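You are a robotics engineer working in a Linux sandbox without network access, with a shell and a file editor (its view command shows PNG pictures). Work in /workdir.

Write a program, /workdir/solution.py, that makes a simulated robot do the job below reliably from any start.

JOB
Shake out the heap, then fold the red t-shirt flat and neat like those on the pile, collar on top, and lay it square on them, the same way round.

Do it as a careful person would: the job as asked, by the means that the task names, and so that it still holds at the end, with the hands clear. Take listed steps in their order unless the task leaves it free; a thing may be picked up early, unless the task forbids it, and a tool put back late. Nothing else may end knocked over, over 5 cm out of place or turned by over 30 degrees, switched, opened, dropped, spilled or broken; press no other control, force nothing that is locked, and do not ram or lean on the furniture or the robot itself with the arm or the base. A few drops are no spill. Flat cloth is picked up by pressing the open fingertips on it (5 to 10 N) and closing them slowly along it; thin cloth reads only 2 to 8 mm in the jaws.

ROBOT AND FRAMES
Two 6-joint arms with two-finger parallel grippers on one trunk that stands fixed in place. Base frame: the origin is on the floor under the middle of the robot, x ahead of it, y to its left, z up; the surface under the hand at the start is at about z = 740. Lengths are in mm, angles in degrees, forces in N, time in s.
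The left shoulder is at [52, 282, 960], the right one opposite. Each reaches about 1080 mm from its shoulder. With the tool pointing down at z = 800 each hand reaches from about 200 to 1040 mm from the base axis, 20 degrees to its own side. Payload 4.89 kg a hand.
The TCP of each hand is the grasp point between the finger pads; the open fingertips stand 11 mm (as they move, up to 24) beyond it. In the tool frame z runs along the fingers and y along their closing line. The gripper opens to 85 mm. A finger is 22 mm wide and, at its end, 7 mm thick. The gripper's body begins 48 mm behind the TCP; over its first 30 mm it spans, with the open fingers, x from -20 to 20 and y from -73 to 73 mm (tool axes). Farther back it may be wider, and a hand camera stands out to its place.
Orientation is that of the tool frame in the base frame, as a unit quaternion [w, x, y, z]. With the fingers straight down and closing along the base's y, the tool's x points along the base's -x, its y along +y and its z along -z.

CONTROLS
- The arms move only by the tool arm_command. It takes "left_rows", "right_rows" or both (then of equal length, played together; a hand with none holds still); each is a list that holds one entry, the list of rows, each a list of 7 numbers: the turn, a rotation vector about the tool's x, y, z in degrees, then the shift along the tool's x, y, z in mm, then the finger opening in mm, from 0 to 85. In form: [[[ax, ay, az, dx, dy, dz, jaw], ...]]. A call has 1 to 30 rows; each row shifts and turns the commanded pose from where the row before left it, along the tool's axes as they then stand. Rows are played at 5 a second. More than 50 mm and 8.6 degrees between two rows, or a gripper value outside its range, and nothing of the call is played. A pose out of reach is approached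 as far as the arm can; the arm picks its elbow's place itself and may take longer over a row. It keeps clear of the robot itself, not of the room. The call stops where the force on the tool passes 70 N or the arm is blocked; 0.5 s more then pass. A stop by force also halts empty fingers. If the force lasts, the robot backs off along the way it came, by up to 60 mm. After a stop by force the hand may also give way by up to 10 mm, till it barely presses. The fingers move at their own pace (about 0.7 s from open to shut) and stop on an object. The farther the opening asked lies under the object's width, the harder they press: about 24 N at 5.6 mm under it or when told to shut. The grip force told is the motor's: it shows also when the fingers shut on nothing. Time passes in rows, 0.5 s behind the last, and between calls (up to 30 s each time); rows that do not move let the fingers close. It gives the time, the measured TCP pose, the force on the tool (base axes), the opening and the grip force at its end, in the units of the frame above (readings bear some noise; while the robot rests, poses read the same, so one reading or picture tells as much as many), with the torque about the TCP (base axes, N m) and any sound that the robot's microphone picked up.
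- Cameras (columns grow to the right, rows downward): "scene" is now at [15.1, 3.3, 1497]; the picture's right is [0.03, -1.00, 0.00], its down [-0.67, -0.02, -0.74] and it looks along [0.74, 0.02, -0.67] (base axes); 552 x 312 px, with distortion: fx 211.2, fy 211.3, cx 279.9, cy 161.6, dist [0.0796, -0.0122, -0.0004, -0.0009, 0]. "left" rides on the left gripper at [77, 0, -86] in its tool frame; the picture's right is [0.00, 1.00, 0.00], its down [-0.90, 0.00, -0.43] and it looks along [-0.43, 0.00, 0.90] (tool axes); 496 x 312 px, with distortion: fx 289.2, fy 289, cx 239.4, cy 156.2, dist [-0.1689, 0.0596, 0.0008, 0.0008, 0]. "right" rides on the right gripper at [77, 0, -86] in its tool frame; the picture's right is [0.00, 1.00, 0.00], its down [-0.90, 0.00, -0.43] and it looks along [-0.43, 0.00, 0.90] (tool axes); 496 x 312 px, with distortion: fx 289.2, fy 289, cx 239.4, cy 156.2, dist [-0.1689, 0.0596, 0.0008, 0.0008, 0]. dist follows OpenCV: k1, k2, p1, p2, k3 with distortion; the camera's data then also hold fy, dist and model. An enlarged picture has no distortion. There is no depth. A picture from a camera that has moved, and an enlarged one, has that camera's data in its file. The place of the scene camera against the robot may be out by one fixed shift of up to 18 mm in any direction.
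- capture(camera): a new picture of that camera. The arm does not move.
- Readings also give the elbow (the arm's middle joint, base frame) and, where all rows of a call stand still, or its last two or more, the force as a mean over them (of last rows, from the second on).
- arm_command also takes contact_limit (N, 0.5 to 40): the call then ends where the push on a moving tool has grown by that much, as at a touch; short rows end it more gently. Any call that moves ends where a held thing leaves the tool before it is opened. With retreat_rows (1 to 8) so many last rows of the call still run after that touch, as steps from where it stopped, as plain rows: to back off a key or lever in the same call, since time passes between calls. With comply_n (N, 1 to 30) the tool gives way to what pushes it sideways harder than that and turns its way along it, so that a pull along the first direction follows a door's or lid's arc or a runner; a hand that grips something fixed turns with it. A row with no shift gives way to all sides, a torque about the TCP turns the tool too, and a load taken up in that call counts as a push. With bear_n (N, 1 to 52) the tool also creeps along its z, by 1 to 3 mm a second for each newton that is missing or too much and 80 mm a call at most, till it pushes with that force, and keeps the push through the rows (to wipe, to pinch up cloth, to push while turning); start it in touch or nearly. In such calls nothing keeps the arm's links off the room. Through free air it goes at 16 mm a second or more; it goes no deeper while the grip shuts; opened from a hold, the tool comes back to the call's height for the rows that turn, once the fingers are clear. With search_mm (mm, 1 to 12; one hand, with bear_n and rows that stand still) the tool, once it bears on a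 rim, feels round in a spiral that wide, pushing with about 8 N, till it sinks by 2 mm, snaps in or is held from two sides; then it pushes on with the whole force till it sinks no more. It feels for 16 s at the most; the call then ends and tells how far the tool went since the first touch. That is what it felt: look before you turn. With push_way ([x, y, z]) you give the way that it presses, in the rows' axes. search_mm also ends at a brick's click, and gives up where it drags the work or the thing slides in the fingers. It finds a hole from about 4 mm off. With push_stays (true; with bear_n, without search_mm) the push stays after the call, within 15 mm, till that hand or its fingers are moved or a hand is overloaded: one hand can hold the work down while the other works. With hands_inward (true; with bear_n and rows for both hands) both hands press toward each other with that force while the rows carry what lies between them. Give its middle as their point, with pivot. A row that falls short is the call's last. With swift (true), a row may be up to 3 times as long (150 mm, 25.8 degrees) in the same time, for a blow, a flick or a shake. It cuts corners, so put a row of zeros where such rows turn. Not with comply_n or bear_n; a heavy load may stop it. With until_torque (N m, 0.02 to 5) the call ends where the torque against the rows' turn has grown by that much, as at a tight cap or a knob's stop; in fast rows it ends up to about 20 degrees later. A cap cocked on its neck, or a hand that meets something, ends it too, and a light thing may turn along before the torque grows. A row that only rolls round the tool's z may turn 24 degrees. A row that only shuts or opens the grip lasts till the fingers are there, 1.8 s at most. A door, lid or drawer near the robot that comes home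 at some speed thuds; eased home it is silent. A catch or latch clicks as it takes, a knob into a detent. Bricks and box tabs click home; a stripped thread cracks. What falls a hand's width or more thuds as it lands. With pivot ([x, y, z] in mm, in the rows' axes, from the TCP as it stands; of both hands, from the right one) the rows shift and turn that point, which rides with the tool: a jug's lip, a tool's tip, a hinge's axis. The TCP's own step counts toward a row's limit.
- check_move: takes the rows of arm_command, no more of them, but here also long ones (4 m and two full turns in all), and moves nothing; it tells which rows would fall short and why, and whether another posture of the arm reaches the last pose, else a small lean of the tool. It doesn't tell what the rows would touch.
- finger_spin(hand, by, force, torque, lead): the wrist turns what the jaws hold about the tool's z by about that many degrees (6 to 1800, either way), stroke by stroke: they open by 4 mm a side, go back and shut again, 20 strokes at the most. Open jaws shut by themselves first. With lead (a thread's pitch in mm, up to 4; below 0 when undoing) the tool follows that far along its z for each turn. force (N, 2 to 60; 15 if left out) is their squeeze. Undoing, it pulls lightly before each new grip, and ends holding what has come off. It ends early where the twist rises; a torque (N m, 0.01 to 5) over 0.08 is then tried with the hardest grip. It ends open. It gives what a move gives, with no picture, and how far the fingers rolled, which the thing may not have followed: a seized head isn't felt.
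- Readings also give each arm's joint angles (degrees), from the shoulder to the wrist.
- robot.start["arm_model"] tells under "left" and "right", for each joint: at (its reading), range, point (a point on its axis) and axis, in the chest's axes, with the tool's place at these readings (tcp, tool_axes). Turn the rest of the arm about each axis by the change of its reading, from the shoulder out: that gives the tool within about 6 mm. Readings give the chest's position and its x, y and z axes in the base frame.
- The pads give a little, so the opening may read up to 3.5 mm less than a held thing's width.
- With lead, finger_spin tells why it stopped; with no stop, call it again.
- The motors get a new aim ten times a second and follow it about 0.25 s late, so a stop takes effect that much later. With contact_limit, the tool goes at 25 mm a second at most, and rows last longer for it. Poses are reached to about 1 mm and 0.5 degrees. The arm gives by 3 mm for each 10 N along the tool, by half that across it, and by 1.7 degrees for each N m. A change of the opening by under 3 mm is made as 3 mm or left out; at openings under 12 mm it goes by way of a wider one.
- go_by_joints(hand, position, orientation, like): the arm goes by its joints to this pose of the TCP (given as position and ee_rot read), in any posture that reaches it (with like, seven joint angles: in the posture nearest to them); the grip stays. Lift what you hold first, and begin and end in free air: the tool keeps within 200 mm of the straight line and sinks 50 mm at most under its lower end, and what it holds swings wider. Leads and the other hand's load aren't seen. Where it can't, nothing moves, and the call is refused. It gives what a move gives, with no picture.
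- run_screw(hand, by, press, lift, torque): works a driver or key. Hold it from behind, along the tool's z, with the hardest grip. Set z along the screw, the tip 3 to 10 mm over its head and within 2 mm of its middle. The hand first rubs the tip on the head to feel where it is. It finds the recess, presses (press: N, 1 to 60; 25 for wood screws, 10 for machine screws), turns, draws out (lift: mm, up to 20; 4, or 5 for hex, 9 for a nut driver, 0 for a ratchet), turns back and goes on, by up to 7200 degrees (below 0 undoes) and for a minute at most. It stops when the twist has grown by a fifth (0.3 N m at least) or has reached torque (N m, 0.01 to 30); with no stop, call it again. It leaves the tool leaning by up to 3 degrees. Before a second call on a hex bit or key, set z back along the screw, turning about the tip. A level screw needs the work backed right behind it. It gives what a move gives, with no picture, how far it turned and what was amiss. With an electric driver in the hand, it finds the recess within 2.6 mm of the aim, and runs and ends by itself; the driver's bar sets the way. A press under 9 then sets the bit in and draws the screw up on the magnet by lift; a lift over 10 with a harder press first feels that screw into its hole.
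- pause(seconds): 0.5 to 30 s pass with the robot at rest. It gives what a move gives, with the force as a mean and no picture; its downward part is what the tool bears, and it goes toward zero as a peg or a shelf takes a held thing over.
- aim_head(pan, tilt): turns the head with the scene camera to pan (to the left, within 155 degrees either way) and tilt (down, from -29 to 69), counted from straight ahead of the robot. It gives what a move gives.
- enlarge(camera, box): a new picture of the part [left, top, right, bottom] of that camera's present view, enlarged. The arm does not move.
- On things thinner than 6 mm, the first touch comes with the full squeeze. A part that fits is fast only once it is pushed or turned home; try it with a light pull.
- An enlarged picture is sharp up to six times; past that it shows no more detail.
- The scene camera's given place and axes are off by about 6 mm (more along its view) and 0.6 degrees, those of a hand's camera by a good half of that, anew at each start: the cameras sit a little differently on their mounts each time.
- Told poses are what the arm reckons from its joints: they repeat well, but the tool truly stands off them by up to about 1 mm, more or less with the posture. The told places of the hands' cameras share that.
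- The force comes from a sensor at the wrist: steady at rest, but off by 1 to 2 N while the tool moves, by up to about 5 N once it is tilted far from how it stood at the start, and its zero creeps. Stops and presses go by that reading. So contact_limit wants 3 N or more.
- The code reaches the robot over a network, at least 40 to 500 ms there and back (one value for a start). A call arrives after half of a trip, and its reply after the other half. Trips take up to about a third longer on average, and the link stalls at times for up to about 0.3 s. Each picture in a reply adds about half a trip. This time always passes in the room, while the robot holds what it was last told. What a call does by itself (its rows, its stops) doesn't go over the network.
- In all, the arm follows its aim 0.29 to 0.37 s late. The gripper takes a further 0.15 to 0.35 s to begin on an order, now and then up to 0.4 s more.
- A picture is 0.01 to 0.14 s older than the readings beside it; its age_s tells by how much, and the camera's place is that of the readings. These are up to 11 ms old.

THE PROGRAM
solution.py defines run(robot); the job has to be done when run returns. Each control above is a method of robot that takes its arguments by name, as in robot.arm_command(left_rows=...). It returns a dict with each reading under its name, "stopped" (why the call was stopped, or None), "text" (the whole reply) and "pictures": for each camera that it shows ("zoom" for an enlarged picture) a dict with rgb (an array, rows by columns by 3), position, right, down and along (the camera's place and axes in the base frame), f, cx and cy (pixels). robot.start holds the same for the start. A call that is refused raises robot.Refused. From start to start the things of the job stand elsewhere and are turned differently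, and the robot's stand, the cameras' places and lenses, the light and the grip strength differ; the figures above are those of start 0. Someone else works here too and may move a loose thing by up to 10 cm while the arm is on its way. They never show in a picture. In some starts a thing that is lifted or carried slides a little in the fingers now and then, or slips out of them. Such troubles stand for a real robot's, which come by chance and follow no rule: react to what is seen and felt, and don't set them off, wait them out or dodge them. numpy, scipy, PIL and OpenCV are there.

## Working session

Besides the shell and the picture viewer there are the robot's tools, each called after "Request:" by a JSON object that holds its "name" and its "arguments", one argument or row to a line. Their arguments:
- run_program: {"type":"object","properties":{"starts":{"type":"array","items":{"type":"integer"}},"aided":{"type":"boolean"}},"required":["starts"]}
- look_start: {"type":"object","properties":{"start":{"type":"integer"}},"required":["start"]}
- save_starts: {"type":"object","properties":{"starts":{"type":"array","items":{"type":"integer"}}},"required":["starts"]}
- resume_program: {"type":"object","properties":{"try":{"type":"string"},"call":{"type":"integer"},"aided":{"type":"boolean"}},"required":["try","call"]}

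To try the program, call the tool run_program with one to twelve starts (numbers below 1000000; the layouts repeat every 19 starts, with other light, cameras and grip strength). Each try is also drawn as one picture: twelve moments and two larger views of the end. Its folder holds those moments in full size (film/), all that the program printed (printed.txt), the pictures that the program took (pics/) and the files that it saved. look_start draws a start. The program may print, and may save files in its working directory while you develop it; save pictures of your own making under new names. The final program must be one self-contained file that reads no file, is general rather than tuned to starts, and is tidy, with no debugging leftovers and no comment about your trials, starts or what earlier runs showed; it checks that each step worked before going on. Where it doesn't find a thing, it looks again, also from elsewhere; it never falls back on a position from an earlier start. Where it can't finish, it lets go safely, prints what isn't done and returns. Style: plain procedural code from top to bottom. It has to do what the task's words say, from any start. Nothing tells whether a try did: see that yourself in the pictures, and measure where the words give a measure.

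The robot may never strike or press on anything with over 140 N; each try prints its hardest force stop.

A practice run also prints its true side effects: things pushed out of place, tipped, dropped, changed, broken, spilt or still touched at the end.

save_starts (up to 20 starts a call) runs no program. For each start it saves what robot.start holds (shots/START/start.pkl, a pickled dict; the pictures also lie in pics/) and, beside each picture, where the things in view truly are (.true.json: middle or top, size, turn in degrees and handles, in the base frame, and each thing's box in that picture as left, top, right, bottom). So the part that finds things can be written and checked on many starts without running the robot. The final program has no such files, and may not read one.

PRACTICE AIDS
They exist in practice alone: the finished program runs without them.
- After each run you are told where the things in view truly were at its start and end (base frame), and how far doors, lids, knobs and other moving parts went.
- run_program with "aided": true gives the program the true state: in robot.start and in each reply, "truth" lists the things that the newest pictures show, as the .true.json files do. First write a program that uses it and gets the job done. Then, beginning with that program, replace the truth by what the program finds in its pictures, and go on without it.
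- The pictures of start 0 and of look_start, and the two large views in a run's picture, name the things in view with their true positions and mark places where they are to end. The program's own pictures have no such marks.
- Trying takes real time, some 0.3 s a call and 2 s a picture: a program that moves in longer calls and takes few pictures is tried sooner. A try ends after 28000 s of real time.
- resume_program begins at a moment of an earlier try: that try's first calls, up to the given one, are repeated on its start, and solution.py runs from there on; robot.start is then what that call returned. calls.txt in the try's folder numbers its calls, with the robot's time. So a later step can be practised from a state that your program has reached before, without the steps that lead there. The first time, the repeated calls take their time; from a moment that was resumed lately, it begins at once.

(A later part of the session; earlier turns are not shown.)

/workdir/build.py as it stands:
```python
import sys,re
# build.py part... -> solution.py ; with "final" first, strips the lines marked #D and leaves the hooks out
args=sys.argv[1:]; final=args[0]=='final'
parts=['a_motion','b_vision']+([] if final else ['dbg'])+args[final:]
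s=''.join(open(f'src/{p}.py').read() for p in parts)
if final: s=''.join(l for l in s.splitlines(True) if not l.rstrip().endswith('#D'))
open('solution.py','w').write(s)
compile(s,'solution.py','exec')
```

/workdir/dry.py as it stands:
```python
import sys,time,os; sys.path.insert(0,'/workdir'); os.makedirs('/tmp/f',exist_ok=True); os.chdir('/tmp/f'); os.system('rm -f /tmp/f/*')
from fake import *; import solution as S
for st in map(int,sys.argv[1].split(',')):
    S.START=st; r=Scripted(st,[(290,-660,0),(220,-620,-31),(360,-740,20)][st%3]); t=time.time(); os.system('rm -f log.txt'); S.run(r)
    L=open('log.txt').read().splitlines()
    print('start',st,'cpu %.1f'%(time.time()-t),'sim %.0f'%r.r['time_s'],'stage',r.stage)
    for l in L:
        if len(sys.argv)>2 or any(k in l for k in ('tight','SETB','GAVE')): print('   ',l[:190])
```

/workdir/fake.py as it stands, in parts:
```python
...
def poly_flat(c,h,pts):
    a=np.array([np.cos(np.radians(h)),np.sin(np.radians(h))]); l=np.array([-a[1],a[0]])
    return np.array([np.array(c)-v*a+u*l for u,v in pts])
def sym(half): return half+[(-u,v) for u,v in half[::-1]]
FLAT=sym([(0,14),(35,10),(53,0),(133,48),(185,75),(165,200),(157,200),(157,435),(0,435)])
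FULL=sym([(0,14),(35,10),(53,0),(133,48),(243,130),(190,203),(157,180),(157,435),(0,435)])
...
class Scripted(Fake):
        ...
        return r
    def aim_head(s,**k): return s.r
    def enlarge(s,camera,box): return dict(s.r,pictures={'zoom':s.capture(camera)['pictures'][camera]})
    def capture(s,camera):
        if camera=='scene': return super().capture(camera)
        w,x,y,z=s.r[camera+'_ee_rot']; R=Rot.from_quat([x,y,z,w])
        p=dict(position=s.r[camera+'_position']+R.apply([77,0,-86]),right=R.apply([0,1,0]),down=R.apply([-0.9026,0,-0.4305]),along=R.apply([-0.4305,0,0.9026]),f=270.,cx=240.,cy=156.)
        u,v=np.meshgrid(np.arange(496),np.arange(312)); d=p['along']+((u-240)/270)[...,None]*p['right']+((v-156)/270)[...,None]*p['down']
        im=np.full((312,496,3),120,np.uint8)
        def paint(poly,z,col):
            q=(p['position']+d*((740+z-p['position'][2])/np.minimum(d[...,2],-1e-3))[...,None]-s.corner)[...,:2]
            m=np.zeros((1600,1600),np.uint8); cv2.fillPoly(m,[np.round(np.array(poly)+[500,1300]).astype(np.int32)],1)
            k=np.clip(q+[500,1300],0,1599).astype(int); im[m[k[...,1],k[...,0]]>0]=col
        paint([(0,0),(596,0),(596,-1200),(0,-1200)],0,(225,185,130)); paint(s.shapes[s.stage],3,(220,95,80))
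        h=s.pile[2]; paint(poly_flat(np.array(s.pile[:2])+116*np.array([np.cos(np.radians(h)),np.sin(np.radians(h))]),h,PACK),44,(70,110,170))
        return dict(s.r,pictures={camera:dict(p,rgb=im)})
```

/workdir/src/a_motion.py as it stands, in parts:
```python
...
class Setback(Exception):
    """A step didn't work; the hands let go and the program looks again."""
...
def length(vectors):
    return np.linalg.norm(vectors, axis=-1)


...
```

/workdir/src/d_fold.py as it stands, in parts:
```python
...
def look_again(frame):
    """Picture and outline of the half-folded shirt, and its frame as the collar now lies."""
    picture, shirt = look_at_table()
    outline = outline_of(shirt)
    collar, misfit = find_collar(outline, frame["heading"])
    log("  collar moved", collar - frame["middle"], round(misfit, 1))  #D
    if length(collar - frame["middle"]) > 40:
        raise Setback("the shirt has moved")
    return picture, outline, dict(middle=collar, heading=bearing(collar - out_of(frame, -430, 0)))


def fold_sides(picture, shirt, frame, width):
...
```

```bash
cd /workdir; python - <<'E'
s=open('fake.py').read()
a=s.index("FLAT=sym"); b=s.index("    def aim_head")
s=s[:a]+'''N=[(0,8),(18,7),(40,0),(47,0),(56,8),(90,21)]
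H0=N+[(133,40),(225,105),(185,185),(157,175),(157,435),(0,435)]
H1=N+[(133,40),(225,105),(185,185),(157,175),(90,435),(0,435)]
H2=N+[(90,435),(0,435)]
def two(l,r): return l+[(-u,v) for u,v in r[::-1]]
PACK=sym(N[:-1]+[(86,20),(86,218),(0,218)]); LAID=sym(N[:-1]+[(68,14),(86,218),(0,218)])
class Scripted(Fake):
    def __init__(s,start,pile=(290,-660,0)):
        super().__init__(start); s.corner=s.corner+[4,-10,0]; s.stage=0; s.pile=pile; C=(470,-182)
        s.shapes=[np.array([(425,-185),(470,-230),(590,-200),(590,-30),(470,-60),(440,-130),(460,-150)]),
          np.array([(290,-40),(150,-150),(70,-450),(230,-330)]),
          np.array([(70,-30),(60,-470),(270,-380),(368,-385),(362,-170),(200,-70)]),
          poly_flat((-40,-250),180,sym([(0,90),(230,90),(160,190),(157,420),(0,420)]))-[160,0]*0 if 0 else poly_flat((-40,-250),180,sym([(0,90),(230,90),(160,190),(157,420),(0,420)]))]
        s.shapes+=[poly_flat(C,11,two(l,r)) for l,r in ((H0,H0),(H0,H1),(H1,H1),(H1,H2),(H2,H2))]+[poly_flat(C,11,PACK)]+[np.array([(0,0),(1,1),(0,1)])]*9
    def arm_command(s,**k):
        was=[s.r[h+'_finger_gap'] for h in('left','right')]; r=super().arm_command(**k)
        if any(w<5 and r[h+'_finger_gap']>10 for w,h in zip(was,('left','right'))): s.stage+=1
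        return r
'''+s[b:]
s=s.replace("""h,PACK),44,(70,110,170))
""","""h,PACK),44,(70,110,170))
        if s.stage>9: paint(poly_flat(np.array(s.pile[:2])+116*np.array([np.cos(np.radians(h)),np.sin(np.radians(h))]),h,LAID),62,(220,95,80))
""")
open('fake.py','w').write(s)
s=open('src/d_fold.py').read()
s=s.replace("""    if length(collar - frame["middle"]) > 40:
        raise Setback("the shirt has moved")
""","""    if length(collar - frame["middle"]) > 40:
        raise Setback("the shirt has moved")
    if misfit > 2.2:
        return picture, outline, frame
""")
open('src/d_fold.py','w').write(s)
s=open('dry.py').read().replace("[(290,-660,0),(220,-620,-31),(360,-740,20)][st%3]","[(290,-660,0),(200,-620,-31),(360,-740,25),(180,-700,29),(360,-700,-28)][(st+int(os.environ.get('P',0)))%5]")
open('dry.py','w').write(s)
E
python build.py c_unfold d_fold; python dry.py 0 v | cut -c1-130 | grep -v -E "shift|  T " | tail -42; python dry.py 1,2,5,6,9,11,16
```

```text
    [79.1] shaken call 52 real 1 l [ 134 -114  480  -80   25    4] F[0. 0. 0.] gap 3.0 r [ 186 -414  480  100   25    4] F[0. 0. 0
    [85.6] laid call 53 real 2 l [  46 -114   16  -80   25    4] F[0. 0. 0.] gap 3.0 r [  98 -414   16  100   16    4] F[0. 0. 0.]
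    [89.6]   spread [ 471.6 -182.4] misfit 0.6 length 434 skew 0.8 shoulders 202 width 314
    [89.6] look call 56 real 2 l [128 120 230 -80   0   0] F[0. 0. 0.] gap 85.0 r [ 150 -235  500    0  -12    0] F[0. 0. 0.] gap 
    [89.6] last None area 140940 long 499.0 hem (-168, 437, 314, np.float64(3.9))
    [89.6]   fold hem -1 right 149 -418
    [94.7] pinched call 61 real 2 l [128 120 230 -80   0   0] F[0. 0. 0.] gap 85.0 r [  91 -410    4   11    0    0] F[0. 0. 0.] g
    [97.0] laid call 62 real 2 l [128 120 230 -80   0   0] F[0. 0. 0.] gap 85.0 r [  68 -293   18   11    4  -20] F[0. 0. 0.] gap 
    [100.4]   collar moved [ 0.2 -1.5] 0.5
    [100.4]   fold hem 1 right 150 -416
    [105.5] pinched call 69 real 2 l [128 120 230 -80   0   0] F[0. 0. 0.] gap 85.0 r [  35 -116    4   11    0    0] F[0. 0. 0.] 
    [107.8] laid call 70 real 2 l [128 120 230 -80   0   0] F[0. 0. 0.] gap 85.0 r [  58 -234   18   11   -4   20] F[0. 0. 0.] gap
    [111.2]   collar moved [ 0.1 -0.3] 0.6
    [111.2]   fold sleeve -1 right 212 -112
    [116.5] pinched call 77 real 2 l [128 120 230 -80   0   0] F[0. 0. 0.] gap 85.0 r [ 402 -416    3   26    0    0] F[0. 0. 0.] 
    [119.8] laid call 78 real 2 l [128 120 230 -80   0   0] F[0. 0. 0.] gap 85.0 r [ 356 -176   18   26    4  -20] F[0. 0. 0.] gap
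    [123.4]   collar moved [-0.  -0.3] 0.6
    [123.4]   fold sleeve 1 right 188 -112
    [128.7] pinched call 85 real 2 l [128 120 230 -80   0   0] F[0. 0. 0.] gap 85.0 r [327 -21   3  26   0   0] F[0. 0. 0.] gap 3.
    [131.4] laid call 86 real 2 l [128 120 230 -80   0   0] F[0. 0. 0.] gap 85.0 r [ 364 -214   18   26   -4   20] F[0. 0. 0.] gap
    [135.0]   collar moved [-0.2  1.8] 0.6
    [135.0] strip call 89 real 2 l [128 120 230 -80   0   0] F[0. 0. 0.] gap 85.0 r [ 150 -235  500    0  -12    0] F[0. 0. 0.] ga
    [135.0]   edges [[90.0, 90.0, 88.0, 89.0, 89.0, 90.0, 90.0, 90.0], [91.0, 91.0, 90.0, 91.0, 91.0, 90.0, 91.0, 90.0]]
    [135.0]   half left 90 -425
    [135.0]   half right 90 -426
    [140.5] pinched call 94 real 3 l [  42 -198    7  -79    0  -18] F[0. 0. 0.] gap 3.0 r [  66 -329    7  101    0    0] F[0. 0.
    [145.0] laid call 95 real 3 l [ 424 -123   18  -79    8  -11] F[0. 0. 0.] gap 3.0 r [ 449 -254   18  101  -10   -2] F[0. 0. 0.
    [149.4] halved call 98 real 3 l [128 120 230 -79   0   0] F[0. 0. 0.] gap 85.0 r [ 150 -235  500    0  -12    0] F[0. 0. 0.] g
    [149.4]   packet -220 -4 [[85.0, 85.0, 85.0, 86.0], [85.0, 85.0, 85.0, 85.0]] way 15 56 12 30
    [154.9] pinched call 102 real 3 l [128 120 230 -79   0   0] F[0. 0. 0.] gap 85.0 r [ 270 -221    7  101    0    0] F[0. 0. 0.]
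    [170.2] laid call 105 real 3 l [128 120 230 -79   0   0] F[0. 0. 0.] gap 85.0 r [ 219 -661   70  -90   30    0] F[0. 0. 0.] ga
    [174.0] end call 108 real 3 l [128 120 230 -79   0   0] F[0. 0. 0.] gap 85.0 r [ 190 -661  330    0   -1    0] F[0. 0. 0.] gap
    [174.0]   on pile [[-15.0, -13.0], [-3.0, -1.0]] [1. 1.]
    [178.7] pinched call 112 real 3 l [128 120 230 -79   0   0] F[0. 0. 0.] gap 85.0 r [ 358 -597   60    0    0    0] F[0. 0. 0.]
    [182.6] end call 116 real 3 l [128 120 230 -79   0   0] F[0. 0. 0.] gap 85.0 r [ 190 -661  330    0   -1    0] F[0. 0. 0.] gap
    [182.6]   on pile [[-15.0, -13.0], [-3.0, -1.0]] [1. 1.]
    [187.3] pinched call 120 real 3 l [128 120 230 -79   0   0] F[0. 0. 0.] gap 85.0 r [ 358 -597   60    0    0    0] F[0. 0. 0.]
    [191.2] end call 124 real 3 l [128 120 230 -79   0   0] F[0. 0. 0.] gap 85.0 r [ 190 -661  330    0   -1    0] F[0. 0. 0.] gap
    [191.2]   on pile [[-15.0, -13.0], [-3.0, -1.0]] [1. 1.]
    [195.9] pinched call 128 real 3 l [128 120 230 -79   0   0] F[0. 0. 0.] gap 85.0 r [ 358 -597   60    0    0    0] F[0. 0. 0.]
    [199.8] end call 132 real 3 l [128 120 230 -79   0   0] F[0. 0. 0.] gap 85.0 r [ 190 -661  330    0   -1    0] F[0. 0. 0.] gap
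    [199.8]   on pile [[-15.0, -13.0], [-3.0, -1.0]] [1. 1.]
start 1 cpu 4.4 sim 202 stage 13
start 2 cpu 3.8 sim 200 stage 13
start 5 cpu 3.4 sim 202 stage 13
    [79.1]   tight left 11 [  68. -110.   32.  -80.   17.    0.    0.]
    [79.1]   tight right 11 [ 121. -410.   32.  100.    4.    5.    0.]
start 6 cpu 4.2 sim 204 stage 13
start 9 cpu 3.8 sim 205 stage 13
    [158.1]   tight right 5 [ 482. -759.  268. -118.   27.  -21.    0.]
start 11 cpu 3.7 sim 202 stage 13
start 16 cpu 3.2 sim 200 stage 13
```

Request:
{"name": "run_program", "arguments": {
  "starts": [12,13,14,15,16,17,18,43,44,105,58,47],
  "aided": true
}}

```text
start 12: the program ran to its end; ended at 258 s after 112 calls; force stops 0; side effects: none; picture: runs/017_start12/film.png
truly, at the start (base frame, mm): red t-shirt middle [700.0, -41.0, 772.0], its own corners (two of the hem, then the upper outer ends) [[723.0, 35.0, 741.0], [705.0, -36.0, 741.0], [590.0, -53.0, 741.0], [791.0, -16.0, 741.0]], the middle of its top edge [649.0, -112.0, 745.0], 21% lying open; door middle [764.0, 549.0, 999.0], turned to 0.0 degrees (shut 0.0, open 100.0); folded blue t-shirt middle [520.0, -525.0, 779.0], turned -121.0 degrees; folded yellow t-shirt middle [528.0, -522.0, 758.0], turned -123.0 degrees; white laundry board middle [526.0, -524.0, 744.0], turned -122.0 degrees; light switch rocker middle [834.0, -100.0, 1193.0], turned to 7.0 degrees (shut -7.0, open 7.0)
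truly, at the end (base frame, mm): red t-shirt middle [501.0, -521.0, 806.0], its own corners (two of the hem, then the upper outer ends) [[635.0, -527.0, 792.0], [570.0, -653.0, 801.0], [492.0, -482.0, 802.0], [473.0, -550.0, 804.0]], the middle of its top edge [613.0, -574.0, 791.0], 28% lying open; folded blue t-shirt middle [519.0, -525.0, 779.0], turned -121.0 degrees; folded yellow t-shirt middle [528.0, -522.0, 758.0], turned -123.0 degrees; white laundry board middle [526.0, -524.0, 744.0], turned -122.0 degrees
truly, parts that move: door turns from 0 (shut) to 100 (open) degrees: 0 at the start, 0 to 0 on the way, 0 at the end; light switch rocker turns from -7 (shut) to 7 (open) degrees: 7 at the start, 7 to 7 on the way, 7 at the end

start 13: the program ran to its end; ended at 290 s after 134 calls; force stops 0; side effects: none; picture: runs/017_start13/film.png
truly, at the start (base frame, mm): red t-shirt middle [765.0, -21.0, 772.0], its own corners (two of the hem, then the upper outer ends) [[784.0, 56.0, 741.0], [771.0, -16.0, 741.0], [657.0, -41.0, 741.0], [846.0, 10.0, 746.0]], the middle of its top edge [721.0, -96.0, 745.0], 20% lying open; light switch rocker middle [834.0, -100.0, 1193.0], turned to 7.0 degrees (shut -7.0, open 7.0); door middle [764.0, 549.0, 999.0], turned to 0.0 degrees (shut 0.0, open 100.0)
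truly, at the end (base frame, mm): red t-shirt middle [538.0, -630.0, 805.0], its own corners (two of the hem, then the upper outer ends) [[647.0, -624.0, 796.0], [651.0, -683.0, 806.0], [534.0, -598.0, 805.0], [509.0, -677.0, 804.0]], the middle of its top edge [650.0, -664.0, 799.0], 24% lying open; folded blue t-shirt middle [553.0, -633.0, 779.0], turned -104.0 degrees; folded yellow t-shirt middle [563.0, -633.0, 758.0], turned -107.0 degrees; white laundry board middle [559.0, -630.0, 744.0], turned -105.0 degrees
truly, parts that move: light switch rocker turns from -7 (shut) to 7 (open) degrees: 7 at the start, 7 to 7 on the way, 7 at the end; door turns from 0 (shut) to 100 (open) degrees: 0 at the start, 0 to 0 on the way, 0 at the end

start 14: the program ran to its end; ended at 290 s after 135 calls; force stops 0; side effects: none; picture: runs/017_start14/film.png
truly, at the start (base frame, mm): red t-shirt middle [821.0, -106.0, 772.0], its own corners (two of the hem, then the upper outer ends) [[828.0, -27.0, 741.0], [827.0, -100.0, 741.0], [719.0, -143.0, 741.0], [885.0, -63.0, 744.0]], the middle of its top edge [789.0, -187.0, 745.0], 20% lying open; door middle [814.0, 499.0, 999.0], turned to 0.0 degrees (shut 0.0, open 100.0); light switch rocker middle [884.0, -150.0, 1193.0], turned to 7.0 degrees (shut -7.0, open 7.0); folded blue t-shirt middle [536.0, -601.0, 779.0], turned -92.0 degrees; folded yellow t-shirt middle [546.0, -600.0, 758.0], turned -95.0 degrees
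truly, at the end (base frame, mm): red t-shirt middle [517.0, -601.0, 805.0], its own corners (two of the hem, then the upper outer ends) [[636.0, -538.0, 802.0], [651.0, -675.0, 795.0], [513.0, -615.0, 807.0], [517.0, -652.0, 799.0]], the middle of its top edge [627.0, -588.0, 806.0], 26% lying open; folded blue t-shirt middle [536.0, -601.0, 779.0], turned -92.0 degrees; folded yellow t-shirt middle [546.0, -600.0, 758.0], turned -95.0 degrees; white laundry board middle [541.0, -597.0, 744.0], turned -94.0 degrees
truly, parts that move: door turns from 0 (shut) to 100 (open) degrees: 0 at the start, 0 to 0 on the way, 0 at the end; light switch rocker turns from -7 (shut) to 7 (open) degrees: 7 at the start, 7 to 7 on the way, 7 at the end

start 15: the program ran to its end; ended at 312 s after 119 calls; force stops 0; side effects: none; picture: runs/017_start15/film.png
truly, at the start (base frame, mm): red t-shirt middle [769.0, 8.0, 772.0], its own corners (two of the hem, then the upper outer ends) [[788.0, 85.0, 741.0], [774.0, 14.0, 741.0], [660.0, -9.0, 741.0], [859.0, 38.0, 741.0]], the middle of its top edge [722.0, -65.0, 745.0], 20% lying open; door middle [814.0, 599.0, 999.0], turned to 0.0 degrees (shut 0.0, open 100.0); folded blue t-shirt middle [574.0, -496.0, 779.0], turned -104.0 degrees; folded yellow t-shirt middle [584.0, -496.0, 758.0], turned -107.0 degrees; white laundry board middle [580.0, -493.0, 744.0], turned -106.0 degrees; light switch rocker middle [884.0, -50.0, 1193.0], turned to 7.0 degrees (shut -7.0, open 7.0)
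truly, at the end (base frame, mm): red t-shirt middle [565.0, -488.0, 805.0], its own corners (two of the hem, then the upper outer ends) [[684.0, -497.0, 797.0], [662.0, -565.0, 795.0], [551.0, -461.0, 796.0], [535.0, -515.0, 805.0]], the middle of its top edge [680.0, -527.0, 792.0], 26% lying open; folded blue t-shirt middle [574.0, -499.0, 779.0], turned -106.0 degrees; folded yellow t-shirt middle [584.0, -498.0, 758.0], turned -108.0 degrees; white laundry board middle [580.0, -493.0, 744.0], turned -106.0 degrees
truly, parts that move: door turns from 0 (shut) to 100 (open) degrees: 0 at the start, 0 to 0 on the way, 0 at the end; light switch rocker turns from -7 (shut) to 7 (open) degrees: 7 at the start, 7 to 7 on the way, 7 at the end

start 16: the program ran to its end; ended at 283 s after 133 calls; force stops 0; side effects: none; picture: runs/017_start16/film.png
truly, at the start (base frame, mm): red t-shirt middle [835.0, 140.0, 773.0], its own corners (two of the hem, then the upper outer ends) [[802.0, 211.0, 741.0], [839.0, 148.0, 741.0], [769.0, 55.0, 741.0], [882.0, 221.0, 741.0]], the middle of its top edge [851.0, 53.0, 745.0], 20% lying open; door middle [814.0, 699.0, 999.0], turned to 0.0 degrees (shut 0.0, open 100.0); light switch rocker middle [884.0, 50.0, 1193.0], turned to 7.0 degrees (shut -7.0, open 7.0); folded blue t-shirt middle [634.0, -465.0, 779.0], turned -103.0 degrees
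truly, at the end (base frame, mm): red t-shirt middle [615.0, -463.0, 806.0], its own corners (two of the hem, then the upper outer ends) [[712.0, -463.0, 811.0], [714.0, -497.0, 805.0], [603.0, -469.0, 811.0], [599.0, -511.0, 804.0]], the middle of its top edge [728.0, -466.0, 793.0], 24% lying open; folded blue t-shirt middle [634.0, -465.0, 779.0], turned -102.0 degrees; folded yellow t-shirt middle [644.0, -466.0, 758.0], turned -105.0 degrees; white laundry board middle [640.0, -461.0, 744.0], turned -104.0 degrees
truly, parts that move: door turns from 0 (shut) to 100 (open) degrees: 0 at the start, 0 to 0 on the way, 0 at the end; light switch rocker turns from -7 (shut) to 7 (open) degrees: 7 at the start, 7 to 7 on the way, 7 at the end

start 17: the program ran to its end; ended at 231 s after 122 calls; force stops 0; side effects: none; picture: runs/017_start17/film.png
truly, at the start (base frame, mm): red t-shirt middle [762.0, -69.0, 772.0], its own corners (two of the hem, then the upper outer ends) [[791.0, 6.0, 741.0], [768.0, -64.0, 741.0], [652.0, -73.0, 741.0], [855.0, -50.0, 741.0]], the middle of its top edge [707.0, -136.0, 745.0], 21% lying open; light switch rocker middle [884.0, -150.0, 1193.0], turned to 7.0 degrees (shut -7.0, open 7.0)
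truly, at the end (base frame, mm): red t-shirt middle [534.0, -672.0, 806.0], its own corners (two of the hem, then the upper outer ends) [[638.0, -614.0, 805.0], [642.0, -667.0, 796.0], [517.0, -664.0, 814.0], [532.0, -717.0, 809.0]], the middle of its top edge [633.0, -609.0, 806.0], 24% lying open; folded blue t-shirt middle [543.0, -672.0, 779.0], turned -70.0 degrees; folded yellow t-shirt middle [551.0, -663.0, 758.0], turned -73.0 degrees; white laundry board middle [546.0, -666.0, 744.0], turned -72.0 degrees
truly, parts that move: light switch rocker turns from -7 (shut) to 7 (open) degrees: 7 at the start, 7 to 7 on the way, 7 at the end

start 18: the program ran to its end; ended at 206 s after 106 calls; force stops 0; side effects: none; picture: runs/017_start18/film.png
truly, at the start (base frame, mm): red t-shirt middle [829.0, -15.0, 773.0], its own corners (two of the hem, then the upper outer ends) [[823.0, 64.0, 742.0], [835.0, -8.0, 741.0], [734.0, -69.0, 741.0], [882.0, 39.0, 747.0]], the middle of its top edge [811.0, -101.0, 745.0], 19% lying open; folded blue t-shirt middle [621.0, -494.0, 779.0], turned -99.0 degrees; folded yellow t-shirt middle [631.0, -497.0, 758.0], turned -101.0 degrees; white laundry board middle [627.0, -490.0, 744.0], turned -100.0 degrees; door middle [814.0, 599.0, 999.0], turned to 0.0 degrees (shut 0.0, open 100.0); light switch rocker middle [884.0, -50.0, 1193.0], turned to 7.0 degrees (shut -7.0, open 7.0)
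truly, at the end (base frame, mm): red t-shirt middle [612.0, -501.0, 808.0], its own corners (two of the hem, then the upper outer ends) [[751.0, -439.0, 797.0], [712.0, -563.0, 799.0], [593.0, -479.0, 804.0], [575.0, -545.0, 813.0]], the middle of its top edge [729.0, -545.0, 790.0], 25% lying open; folded blue t-shirt middle [621.0, -494.0, 779.0], turned -99.0 degrees; folded yellow t-shirt middle [631.0, -497.0, 758.0], turned -101.0 degrees; white laundry board middle [627.0, -490.0, 744.0], turned -100.0 degrees
truly, parts that move: door turns from 0 (shut) to 100 (open) degrees: 0 at the start, 0 to 0 on the way, 0 at the end; light switch rocker turns from -7 (shut) to 7 (open) degrees: 7 at the start, 7 to 7 on the way, 7 at the end

start 43: the program ran to its end; ended at 243 s after 110 calls; force stops 0; side effects: none; picture: runs/017_start43/film.png
truly, at the start (base frame, mm): red t-shirt middle [750.0, -167.0, 771.0], its own corners (two of the hem, then the upper outer ends) [[776.0, -96.0, 733.0], [755.0, -163.0, 741.0], [639.0, -177.0, 741.0], [839.0, -145.0, 742.0]], the middle of its top edge [697.0, -237.0, 745.0], 20% lying open; door middle [764.0, 350.0, 999.0], turned to 0.0 degrees (shut 0.0, open 100.0); light switch rocker middle [834.0, -300.0, 1193.0], turned to 7.0 degrees (shut -7.0, open 7.0)
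truly, at the end (base frame, mm): red t-shirt middle [513.0, -791.0, 808.0], its own corners (two of the hem, then the upper outer ends) [[631.0, -718.0, 798.0], [610.0, -841.0, 791.0], [479.0, -752.0, 809.0], [540.0, -806.0, 811.0]], the middle of its top edge [615.0, -765.0, 792.0], 25% lying open; folded blue t-shirt middle [520.0, -785.0, 779.0], turned -85.0 degrees; folded yellow t-shirt middle [532.0, -778.0, 758.0], turned -88.0 degrees; white laundry board middle [528.0, -780.0, 744.0], turned -86.0 degrees
truly, parts that move: door turns from 0 (shut) to 100 (open) degrees: 0 at the start, 0 to 0 on the way, 0 at the end; light switch rocker turns from -7 (shut) to 7 (open) degrees: 7 at the start, 7 to 7 on the way, 7 at the end

start 44: the program ran to its end; ended at 310 s after 128 calls; force stops 0; side effects: none; picture: runs/017_start44/film.png
truly, at the start (base frame, mm): red t-shirt middle [783.0, -314.0, 772.0], its own corners (two of the hem, then the upper outer ends) [[755.0, -239.0, 741.0], [784.0, -306.0, 741.0], [703.0, -390.0, 741.0], [840.0, -239.0, 741.0]], the middle of its top edge [786.0, -401.0, 745.0], 20% lying open; door middle [814.0, 300.0, 999.0], turned to 0.0 degrees (shut 0.0, open 100.0); light switch rocker middle [884.0, -350.0, 1193.0], turned to 7.0 degrees (shut -7.0, open 7.0)
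truly, at the end (base frame, mm): red t-shirt middle [591.0, -767.0, 806.0], its own corners (two of the hem, then the upper outer ends) [[684.0, -720.0, 791.0], [692.0, -790.0, 798.0], [561.0, -741.0, 814.0], [580.0, -808.0, 804.0]], the middle of its top edge [704.0, -717.0, 787.0], 26% lying open; folded blue t-shirt middle [596.0, -769.0, 779.0], turned -73.0 degrees; folded yellow t-shirt middle [606.0, -758.0, 758.0], turned -76.0 degrees; white laundry board middle [601.0, -763.0, 744.0], turned -74.0 degrees
truly, parts that move: door turns from 0 (shut) to 100 (open) degrees: 0 at the start, 0 to 0 on the way, 0 at the end; light switch rocker turns from -7 (shut) to 7 (open) degrees: 7 at the start, 7 to 7 on the way, 7 at the end

start 105: the program ran to its end; ended at 220 s after 101 calls; force stops 0; side effects: none; picture: runs/017_start105/film.png
truly, at the start (base frame, mm): red t-shirt middle [706.0, -274.0, 772.0], its own corners (two of the hem, then the upper outer ends) [[734.0, -200.0, 741.0], [712.0, -270.0, 741.0], [596.0, -279.0, 741.0], [799.0, -256.0, 741.0]], the middle of its top edge [651.0, -342.0, 745.0], 21% lying open; light switch rocker middle [834.0, -300.0, 1193.0], turned to 7.0 degrees (shut -7.0, open 7.0); door middle [764.0, 349.0, 999.0], turned to 0.0 degrees (shut 0.0, open 100.0)
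truly, at the end (base frame, mm): red t-shirt middle [497.0, -347.0, 748.0], its own corners (two of the hem, then the upper outer ends) [[306.0, -407.0, 746.0], [296.0, -372.0, 754.0], [586.0, -351.0, 765.0], [574.0, -289.0, 757.0]], the middle of its top edge [698.0, -301.0, 742.0], 53% lying open; folded blue t-shirt middle [481.0, -778.0, 779.0], turned -91.0 degrees; folded yellow t-shirt middle [491.0, -776.0, 758.0], turned -94.0 degrees; white laundry board middle [486.0, -773.0, 744.0], turned -92.0 degrees
truly, parts that move: light switch rocker turns from -7 (shut) to 7 (open) degrees: 7 at the start, 7 to 7 on the way, 7 at the end; door turns from 0 (shut) to 100 (open) degrees: 0 at the start, 0 to 0 on the way, 0 at the end

start 58: the program ran to its end; ended at 300 s after 135 calls; force stops 0; side effects: none; picture: runs/017_start58/film.png
truly, at the start (base frame, mm): red t-shirt middle [793.0, -241.0, 772.0], its own corners (two of the hem, then the upper outer ends) [[798.0, -162.0, 741.0], [797.0, -235.0, 741.0], [689.0, -278.0, 741.0], [876.0, -195.0, 741.0]], the middle of its top edge [761.0, -321.0, 745.0], 20% lying open; light switch rocker middle [934.0, -300.0, 1193.0], turned to 7.0 degrees (shut -7.0, open 7.0); door middle [864.0, 350.0, 999.0], turned to 0.0 degrees (shut 0.0, open 100.0)
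truly, at the end (base frame, mm): red t-shirt middle [521.0, -800.0, 805.0], its own corners (two of the hem, then the upper outer ends) [[600.0, -743.0, 803.0], [627.0, -786.0, 798.0], [508.0, -803.0, 806.0], [528.0, -850.0, 808.0]], the middle of its top edge [629.0, -737.0, 790.0], 25% lying open; folded blue t-shirt middle [532.0, -795.0, 779.0], turned -62.0 degrees; folded yellow t-shirt middle [540.0, -789.0, 758.0], turned -65.0 degrees; white laundry board middle [539.0, -786.0, 744.0], turned -64.0 degrees
truly, parts that move: light switch rocker turns from -7 (shut) to 7 (open) degrees: 7 at the start, 7 to 7 on the way, 7 at the end; door turns from 0 (shut) to 100 (open) degrees: 0 at the start, 0 to 0 on the way, 0 at the end

start 47: the program ran to its end; ended at 199 s after 98 calls; force stops 0; side effects: none; picture: runs/017_start47/film.png
truly, at the start (base frame, mm): red t-shirt middle [712.0, 34.0, 772.0], its own corners (two of the hem, then the upper outer ends) [[703.0, 112.0, 741.0], [716.0, 40.0, 741.0], [617.0, -22.0, 741.0], [784.0, 93.0, 741.0]], the middle of its top edge [695.0, -51.0, 745.0], 20% lying open; door middle [714.0, 649.0, 999.0], turned to 0.0 degrees (shut 0.0, open 100.0); light switch rocker middle [784.0, 0.0, 1193.0], turned to 7.0 degrees (shut -7.0, open 7.0)
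truly, at the end (base frame, mm): red t-shirt middle [405.0, -502.0, 805.0], its own corners (two of the hem, then the upper outer ends) [[479.0, -420.0, 802.0], [529.0, -496.0, 795.0], [384.0, -458.0, 807.0], [444.0, -520.0, 800.0]], the middle of its top edge [524.0, -476.0, 801.0], 25% lying open; folded blue t-shirt middle [434.0, -494.0, 779.0], turned -77.0 degrees; folded yellow t-shirt middle [444.0, -482.0, 758.0], turned -80.0 degrees; white laundry board middle [440.0, -487.0, 744.0], turned -78.0 degrees; door middle [714.0, 649.0, 999.0], turned to 0.0 degrees (shut 0.0, open 100.0)
truly, parts that move: door turns from 0 (shut) to 100 (open) degrees: 0 at the start, 0 to 0 on the way, 0 at the end; light switch rocker turns from -7 (shut) to 7 (open) degrees: 7 at the start, 7 to 7 on the way, 7 at the end
```

```bash
cd /workdir; ls; ls tries 2>/dev/null | tail -20; wc -l src/*.py
```

```text
build.py
dev.py
dry.py
ev.sh
exp.sh
fake.py
ks.py
last.py
lib0.py
old
pics
runs
sh.py
shots
solution.py
src
start0
v
  263 src/a_motion.py
  167 src/b_vision.py
  269 src/c_unfold.py
  164 src/d_fold.py
   28 src/dbg.py
   75 src/e_exp.py
   13 src/t_look.py
  979 total
```

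```bash
cd /workdir; cat src/a_motion.py
```

```text
"""Shakes out the red t-shirt, folds it and lays it on the pile.

Places are in the table's frame: its origin is the near left corner of the top, its axes are the
base's. A hand's pose is [x, y, z, yaw, lean x, lean y, jaw]: the point where the shut fingertips
meet, the turn about the vertical, the way and angle by which the fingers lean, and the opening.
"""
import cv2
import numpy as np
from scipy.spatial.transform import Rotation

HANDS = ("left", "right")
SIDE = {"left": 1.0, "right": -1.0}
UP = np.array([0.0, 0.0, 1.0])
TABLE_HEIGHT = 740.0
TIP = 24.0

# What stands round the table, as boxes: low corner, high corner, distance to keep.
ROOM = [
    ((0, -1400, -40), (596, 0, 0), 6),  # table top
    ((596, -2000, -800), (900, 10, 1500), 20),  # wall
    ((296, -1400, 605), (596, 5, 900), 25),  # shelf
    ((314, -900, 565), (351, -85, 605), 20),  # lamp
    ((466, -70, 500), (596, -46, 605), 10),  # left bracket
    ((466, -670, 500), (596, -645, 605), 10),  # right bracket
    ((574, -235, 410), (596, -145, 495), 15),  # light switch
    ((484, 10, -800), (900, 1000, 1500), 25),  # door and its frame
    ((411, 103, 250), (486, 161, 310), 25),  # door knob
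]
# The hand as balls in the tool frame (x, y, z, radius), and the radii of the arm's balls.
HAND_BALLS = np.array([
    [0, 48, -63, 25], [0, -48, -63, 25], [0, 0, -90, 40], [0, 0, -140, 42], [0, 0, -190, 42],
    [0, 0, -262, 44], [77, 0, -90, 27], [-52, 0, -115, 27]], float)
RADII = np.r_[HAND_BALLS[:, 3], [44, 44, 44, 46, 44, 44, 46, 58, 58]]
ARM_GAPS = np.float32(np.r_[RADII, 62, 54, 54, 54] + np.r_[[6] * 3, [16] * 3, 6, 6, [16] * 13])
TILTS = np.array([(x, y) for x in range(-72, 73, 9) for y in range(-72, 73, 9)
                  if np.hypot(x, y) <= 72], float)

world = {}


class Setback(Exception):
    """A step didn't work; the hands let go and the program looks again."""


# ---------------------------------------------------------------- geometry

def unit(angle):
    return np.array([np.cos(np.radians(angle)), np.sin(np.radians(angle))])


def bearing(way):
    return np.degrees(np.arctan2(way[1], way[0]))


def wrap(angle):
    return (angle + 180) % 360 - 180


def length(vectors):
    return np.linalg.norm(vectors, axis=-1)


def into(frame, points):
    """How far the points lie along the frame's heading and to the left of it."""
    return (points - frame["middle"]) @ unit(frame["heading"]), (points - frame["middle"]) @ unit(frame["heading"] + 90)


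def out_of(frame, along, side):
    return frame["middle"] + along * unit(frame["heading"]) + side * unit(frame["heading"] + 90)


def orientation(poses):
    poses = np.reshape(poses, (-1, 7))
    zero = np.zeros(len(poses))
    tilt = Rotation.from_rotvec(np.c_[poses[:, 5], -poses[:, 4], zero], degrees=True)
    turn = Rotation.from_rotvec(np.c_[zero, zero, poses[:, 3]], degrees=True)
    return tilt * turn * Rotation.from_quat([0, 1, 0, 0])


def pose_of(hand):
    w, x, y, z = world["reading"][hand + "_ee_rot"]
    axes = Rotation.from_quat([x, y, z, w])
    along = axes.apply(UP)
    lean = unit(bearing(along)) * np.degrees(np.arccos(np.clip(-along[2], -1, 1)))
    upright = Rotation.from_rotvec([-lean[1], lean[0], 0], degrees=True) * axes
    tip = world["reading"][hand + "_position"] + along * TIP - world["corner"]
    return np.r_[tip, bearing(upright.apply([-1, 0, 0])), lean, world["jaw"][hand]]


def changed(pose, at=None, by=None, yaw=None, lean=None, jaw=None):
    pose = pose.copy()
    if at is not None:
        pose[:len(at)] = at
    if by is not None:
        pose[:len(by)] += by
    if yaw is not None:
        pose[3] = yaw
    if lean is not None:
        pose[4:6] = lean
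    if jaw is not None:
        pose[6] = jaw
    return pose


def shoulder(hand):
    return np.array([60.0, 420.0 * SIDE[hand], 960.0]) - world["corner"]


def arm_shape(hand, poses):
    """The middles of the balls that cover hand and arm, and by how much each pose is out of reach."""
    flat = np.reshape(poses, (-1, 7))
    axes = orientation(flat).as_matrix()
    along = axes[:, :, 2]
    tcp = flat[:, :3] - TIP * along
    wrist = tcp - 242 * along
    base = shoulder(hand)
    span = length((wrist - base)[:, :2])
    pan = np.arctan2(*(wrist - base).T[1::-1]) + SIDE[hand] * np.arcsin(133 / np.maximum(span, 134))
    ahead = np.c_[np.cos(pan), np.sin(pan), 0 * pan]
    aside = np.cross(UP, ahead)
    link = np.cross(along, aside)
    bend = np.maximum(length(link), 1e-6)
    link /= bend[:, None]
    knuckle = wrist - 100 * link
    cuff = knuckle + SIDE[hand] * 133 * aside
    out, rise = ((cuff - base) * ahead).sum(1), (cuff - base)[:, 2]
    stretch = np.hypot(out, rise)
    lift = np.arctan2(rise, out) + np.arccos(np.clip((26961 + stretch ** 2) / (850 * stretch), -1, 1))
    elbow = base + 425 * (np.cos(lift)[:, None] * ahead + np.sin(lift)[:, None] * UP)
    roll = np.degrees(np.arccos(np.clip(-(axes[:, :, 0] * link).sum(1), -1, 1)))
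    short = np.max([stretch - 795, 170 - stretch, 120 - out, 150 * (0.45 - bend), 3 * (roll - 165),
                    3 * (-SIDE[hand] * np.degrees(pan) - 66)], 0)
    arm = [wrist, knuckle, (knuckle + cuff) / 2] + [cuff + (elbow - cuff) * t for t in (0, 0.2, 0.45, 0.7, 1)]
    arm += [base + (elbow - base) * t - SIDE[hand] * offset * aside
            for t, offset in ((1, 147), (0, 158), (0.22, 138), (0.45, 138), (0.7, 138))]
    balls = np.concatenate([tcp[:, None] + np.einsum("nij,bj->nbi", axes, HAND_BALLS[:, :3]),
                            np.stack(arm, 1)], 1).astype(np.float32)
    shape = np.shape(poses)[:-1]
    return balls.reshape(shape + (-1, 3)), short.reshape(shape)


def trouble(hand, poses, other=None):
    """By how many mm each pose is out of reach or too near to the room or the other arm."""
    balls, worst = arm_shape(hand, poses)
    outer = balls[..., :len(RADII), :]
    lowest, highest = outer.reshape(-1, 3).min(0) - 90, outer.reshape(-1, 3).max(0) + 90
    for low, high, keep in world["boxes"]:
        if (lowest < high).all() and (highest > low).all():
            gaps = length(outer - np.clip(outer, np.float32(low), np.float32(high)))
            worst = np.maximum(worst, (RADII + keep - gaps).max(-1))
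    if other is not None:
        others = arm_shape("right" if hand == "left" else "left", other)[0]
        squares = ((balls ** 2).sum(-1)[..., None] + (others ** 2).sum(-1)[..., None, :]
                   - 2 * balls @ np.swapaxes(others, -1, -2))
        gaps = (np.sqrt(np.maximum(squares, 0)) - ARM_GAPS).min(-1)
        worst = np.maximum(worst, (ARM_GAPS - gaps).max(-1))
    return np.maximum(worst, 0)


def clear_path(hand, path, other):
    """The same way for the fingertips, with the hand leaning aside where the arm needs that."""
    if not trouble(hand, path[1:], other[1:]).any():
        return path
    knots = np.unique(np.linspace(0, len(path) - 1, max(10, len(path) // 2)).round().astype(int))
    tries = np.repeat(path[knots, None], len(TILTS), 1)
    tries[..., 4:6] += TILTS
    bad = trouble(hand, tries, other[knots, None])
    away = (length(TILTS) / 30) ** 2
    cost = away + 3 * (bad > 0) + (bad / 3) ** 2
    cost[-1] += 4 * away
    jump = 0.5 * (length(TILTS[:, None] - TILTS) / 9) ** 2
    total, links = np.where(away == 0, 0, np.inf), []
    for row, apart in zip(cost[1:], np.diff(knots)):
        sums = total + jump / apart
        links.append(sums.argmin(1))
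        total = sums.min(1) + row
    picks = [total.argmin()]
    for link in links[::-1]:
        picks.insert(0, link[picks[0]])
    path = path.copy()
    for axis in (0, 1):
        path[:, 4 + axis] += np.interp(np.arange(len(path)), knots, TILTS[picks, axis])
    return path


# ---------------------------------------------------------------- motion

def command(**arguments):
    reading = world["robot"].arm_command(**arguments)
    world["reading"] = reading
    note(reading)  #D
    return reading


def turns_and_shifts(path):
    axes = orientation(path)
    tcp = path[:, :3] - TIP * axes.apply(UP)
    return (axes[:-1].inv() * axes[1:]).as_rotvec(degrees=True), axes[:-1].inv().apply(np.diff(tcp, axis=0))


def rows_needed(path, step):
    turns, shifts = turns_and_shifts(path)
    return np.ceil(np.maximum(length(turns) / (step / 6), length(shifts) / step) - 1e-6).clip(1).astype(int)


def divided(path, counts):
    parts = [np.linspace(a, b, n + 1)[1:] for a, b, n in zip(path, path[1:], counts)]
    return np.concatenate([path[:1]] + parts)


def move(*legs, step=48.0, **options):
    """Moves through the legs. A leg tells for each hand what changes; it may set "rows" or "step"."""
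    hands = [hand for hand in HANDS if any(hand in leg for leg in legs)]
    paths = {hand: [pose_of(hand)] for hand in HANDS}
    counts = []
    for leg in legs:
        for hand in HANDS:
            paths[hand].append(changed(paths[hand][-1], **leg.get(hand, {})))
        counts.append(max([leg.get("rows", 1)] + [
            rows_needed(np.array(paths[hand][-2:]), leg.get("step", step))[0] for hand in hands]))
    paths = {hand: divided(np.array(paths[hand]), counts) for hand in HANDS}
    if world["boxes"]:
        pairs = [(hand, other) for hand in hands for other in HANDS if other != hand]
        for hand, other in pairs:
            paths[hand] = clear_path(hand, paths[hand], paths[other])
        for hand, other in pairs:
            bad = trouble(hand, paths[hand], paths[other])
            tight(hand, paths[hand], bad)  #D
            if bad.max() > max(15, bad[0] + 3):
                raise Setback("no clear way for the %s hand" % hand)
    if max(leg.get("step", step) for leg in legs) > 50:
        options["swift"] = True
    limit = 148 if options.get("swift") else 49
    counts = np.max([rows_needed(paths[hand], limit) for hand in hands], 0)
    rows = {}
    for hand in hands:
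        path = divided(paths[hand], counts)
        rows[hand] = np.c_[(*turns_and_shifts(path), path[1:, 6].clip(0, 85))]
    for first in range(0, counts.sum(), 30):
        reading = command(**{hand + "_rows": [rows[hand][first:first + 30].tolist()] for hand in hands}, **options)
        for hand in hands:
            world["jaw"][hand] = rows[hand][first:first + 30][-1, 6]
        if reading["stopped"]:
            if "contact_limit" in options:
                break
            raise Setback("the arm was stopped: %s" % reading["stopped"])
    if not {"contact_limit", "bear_n"} & set(options):
        for hand in hands:
            if length((pose_of(hand) - paths[hand][-1])[:3]) > 18:
                raise Setback("the %s hand didn't get to its place" % hand)


def each(hands, **change):
    return {hand: change for hand in hands}


def right_to(at, z, **change):
    return {"right": dict(at=[*at, z], **change)}


def gap(hand):
    return world["reading"][hand + "_finger_gap"]
```

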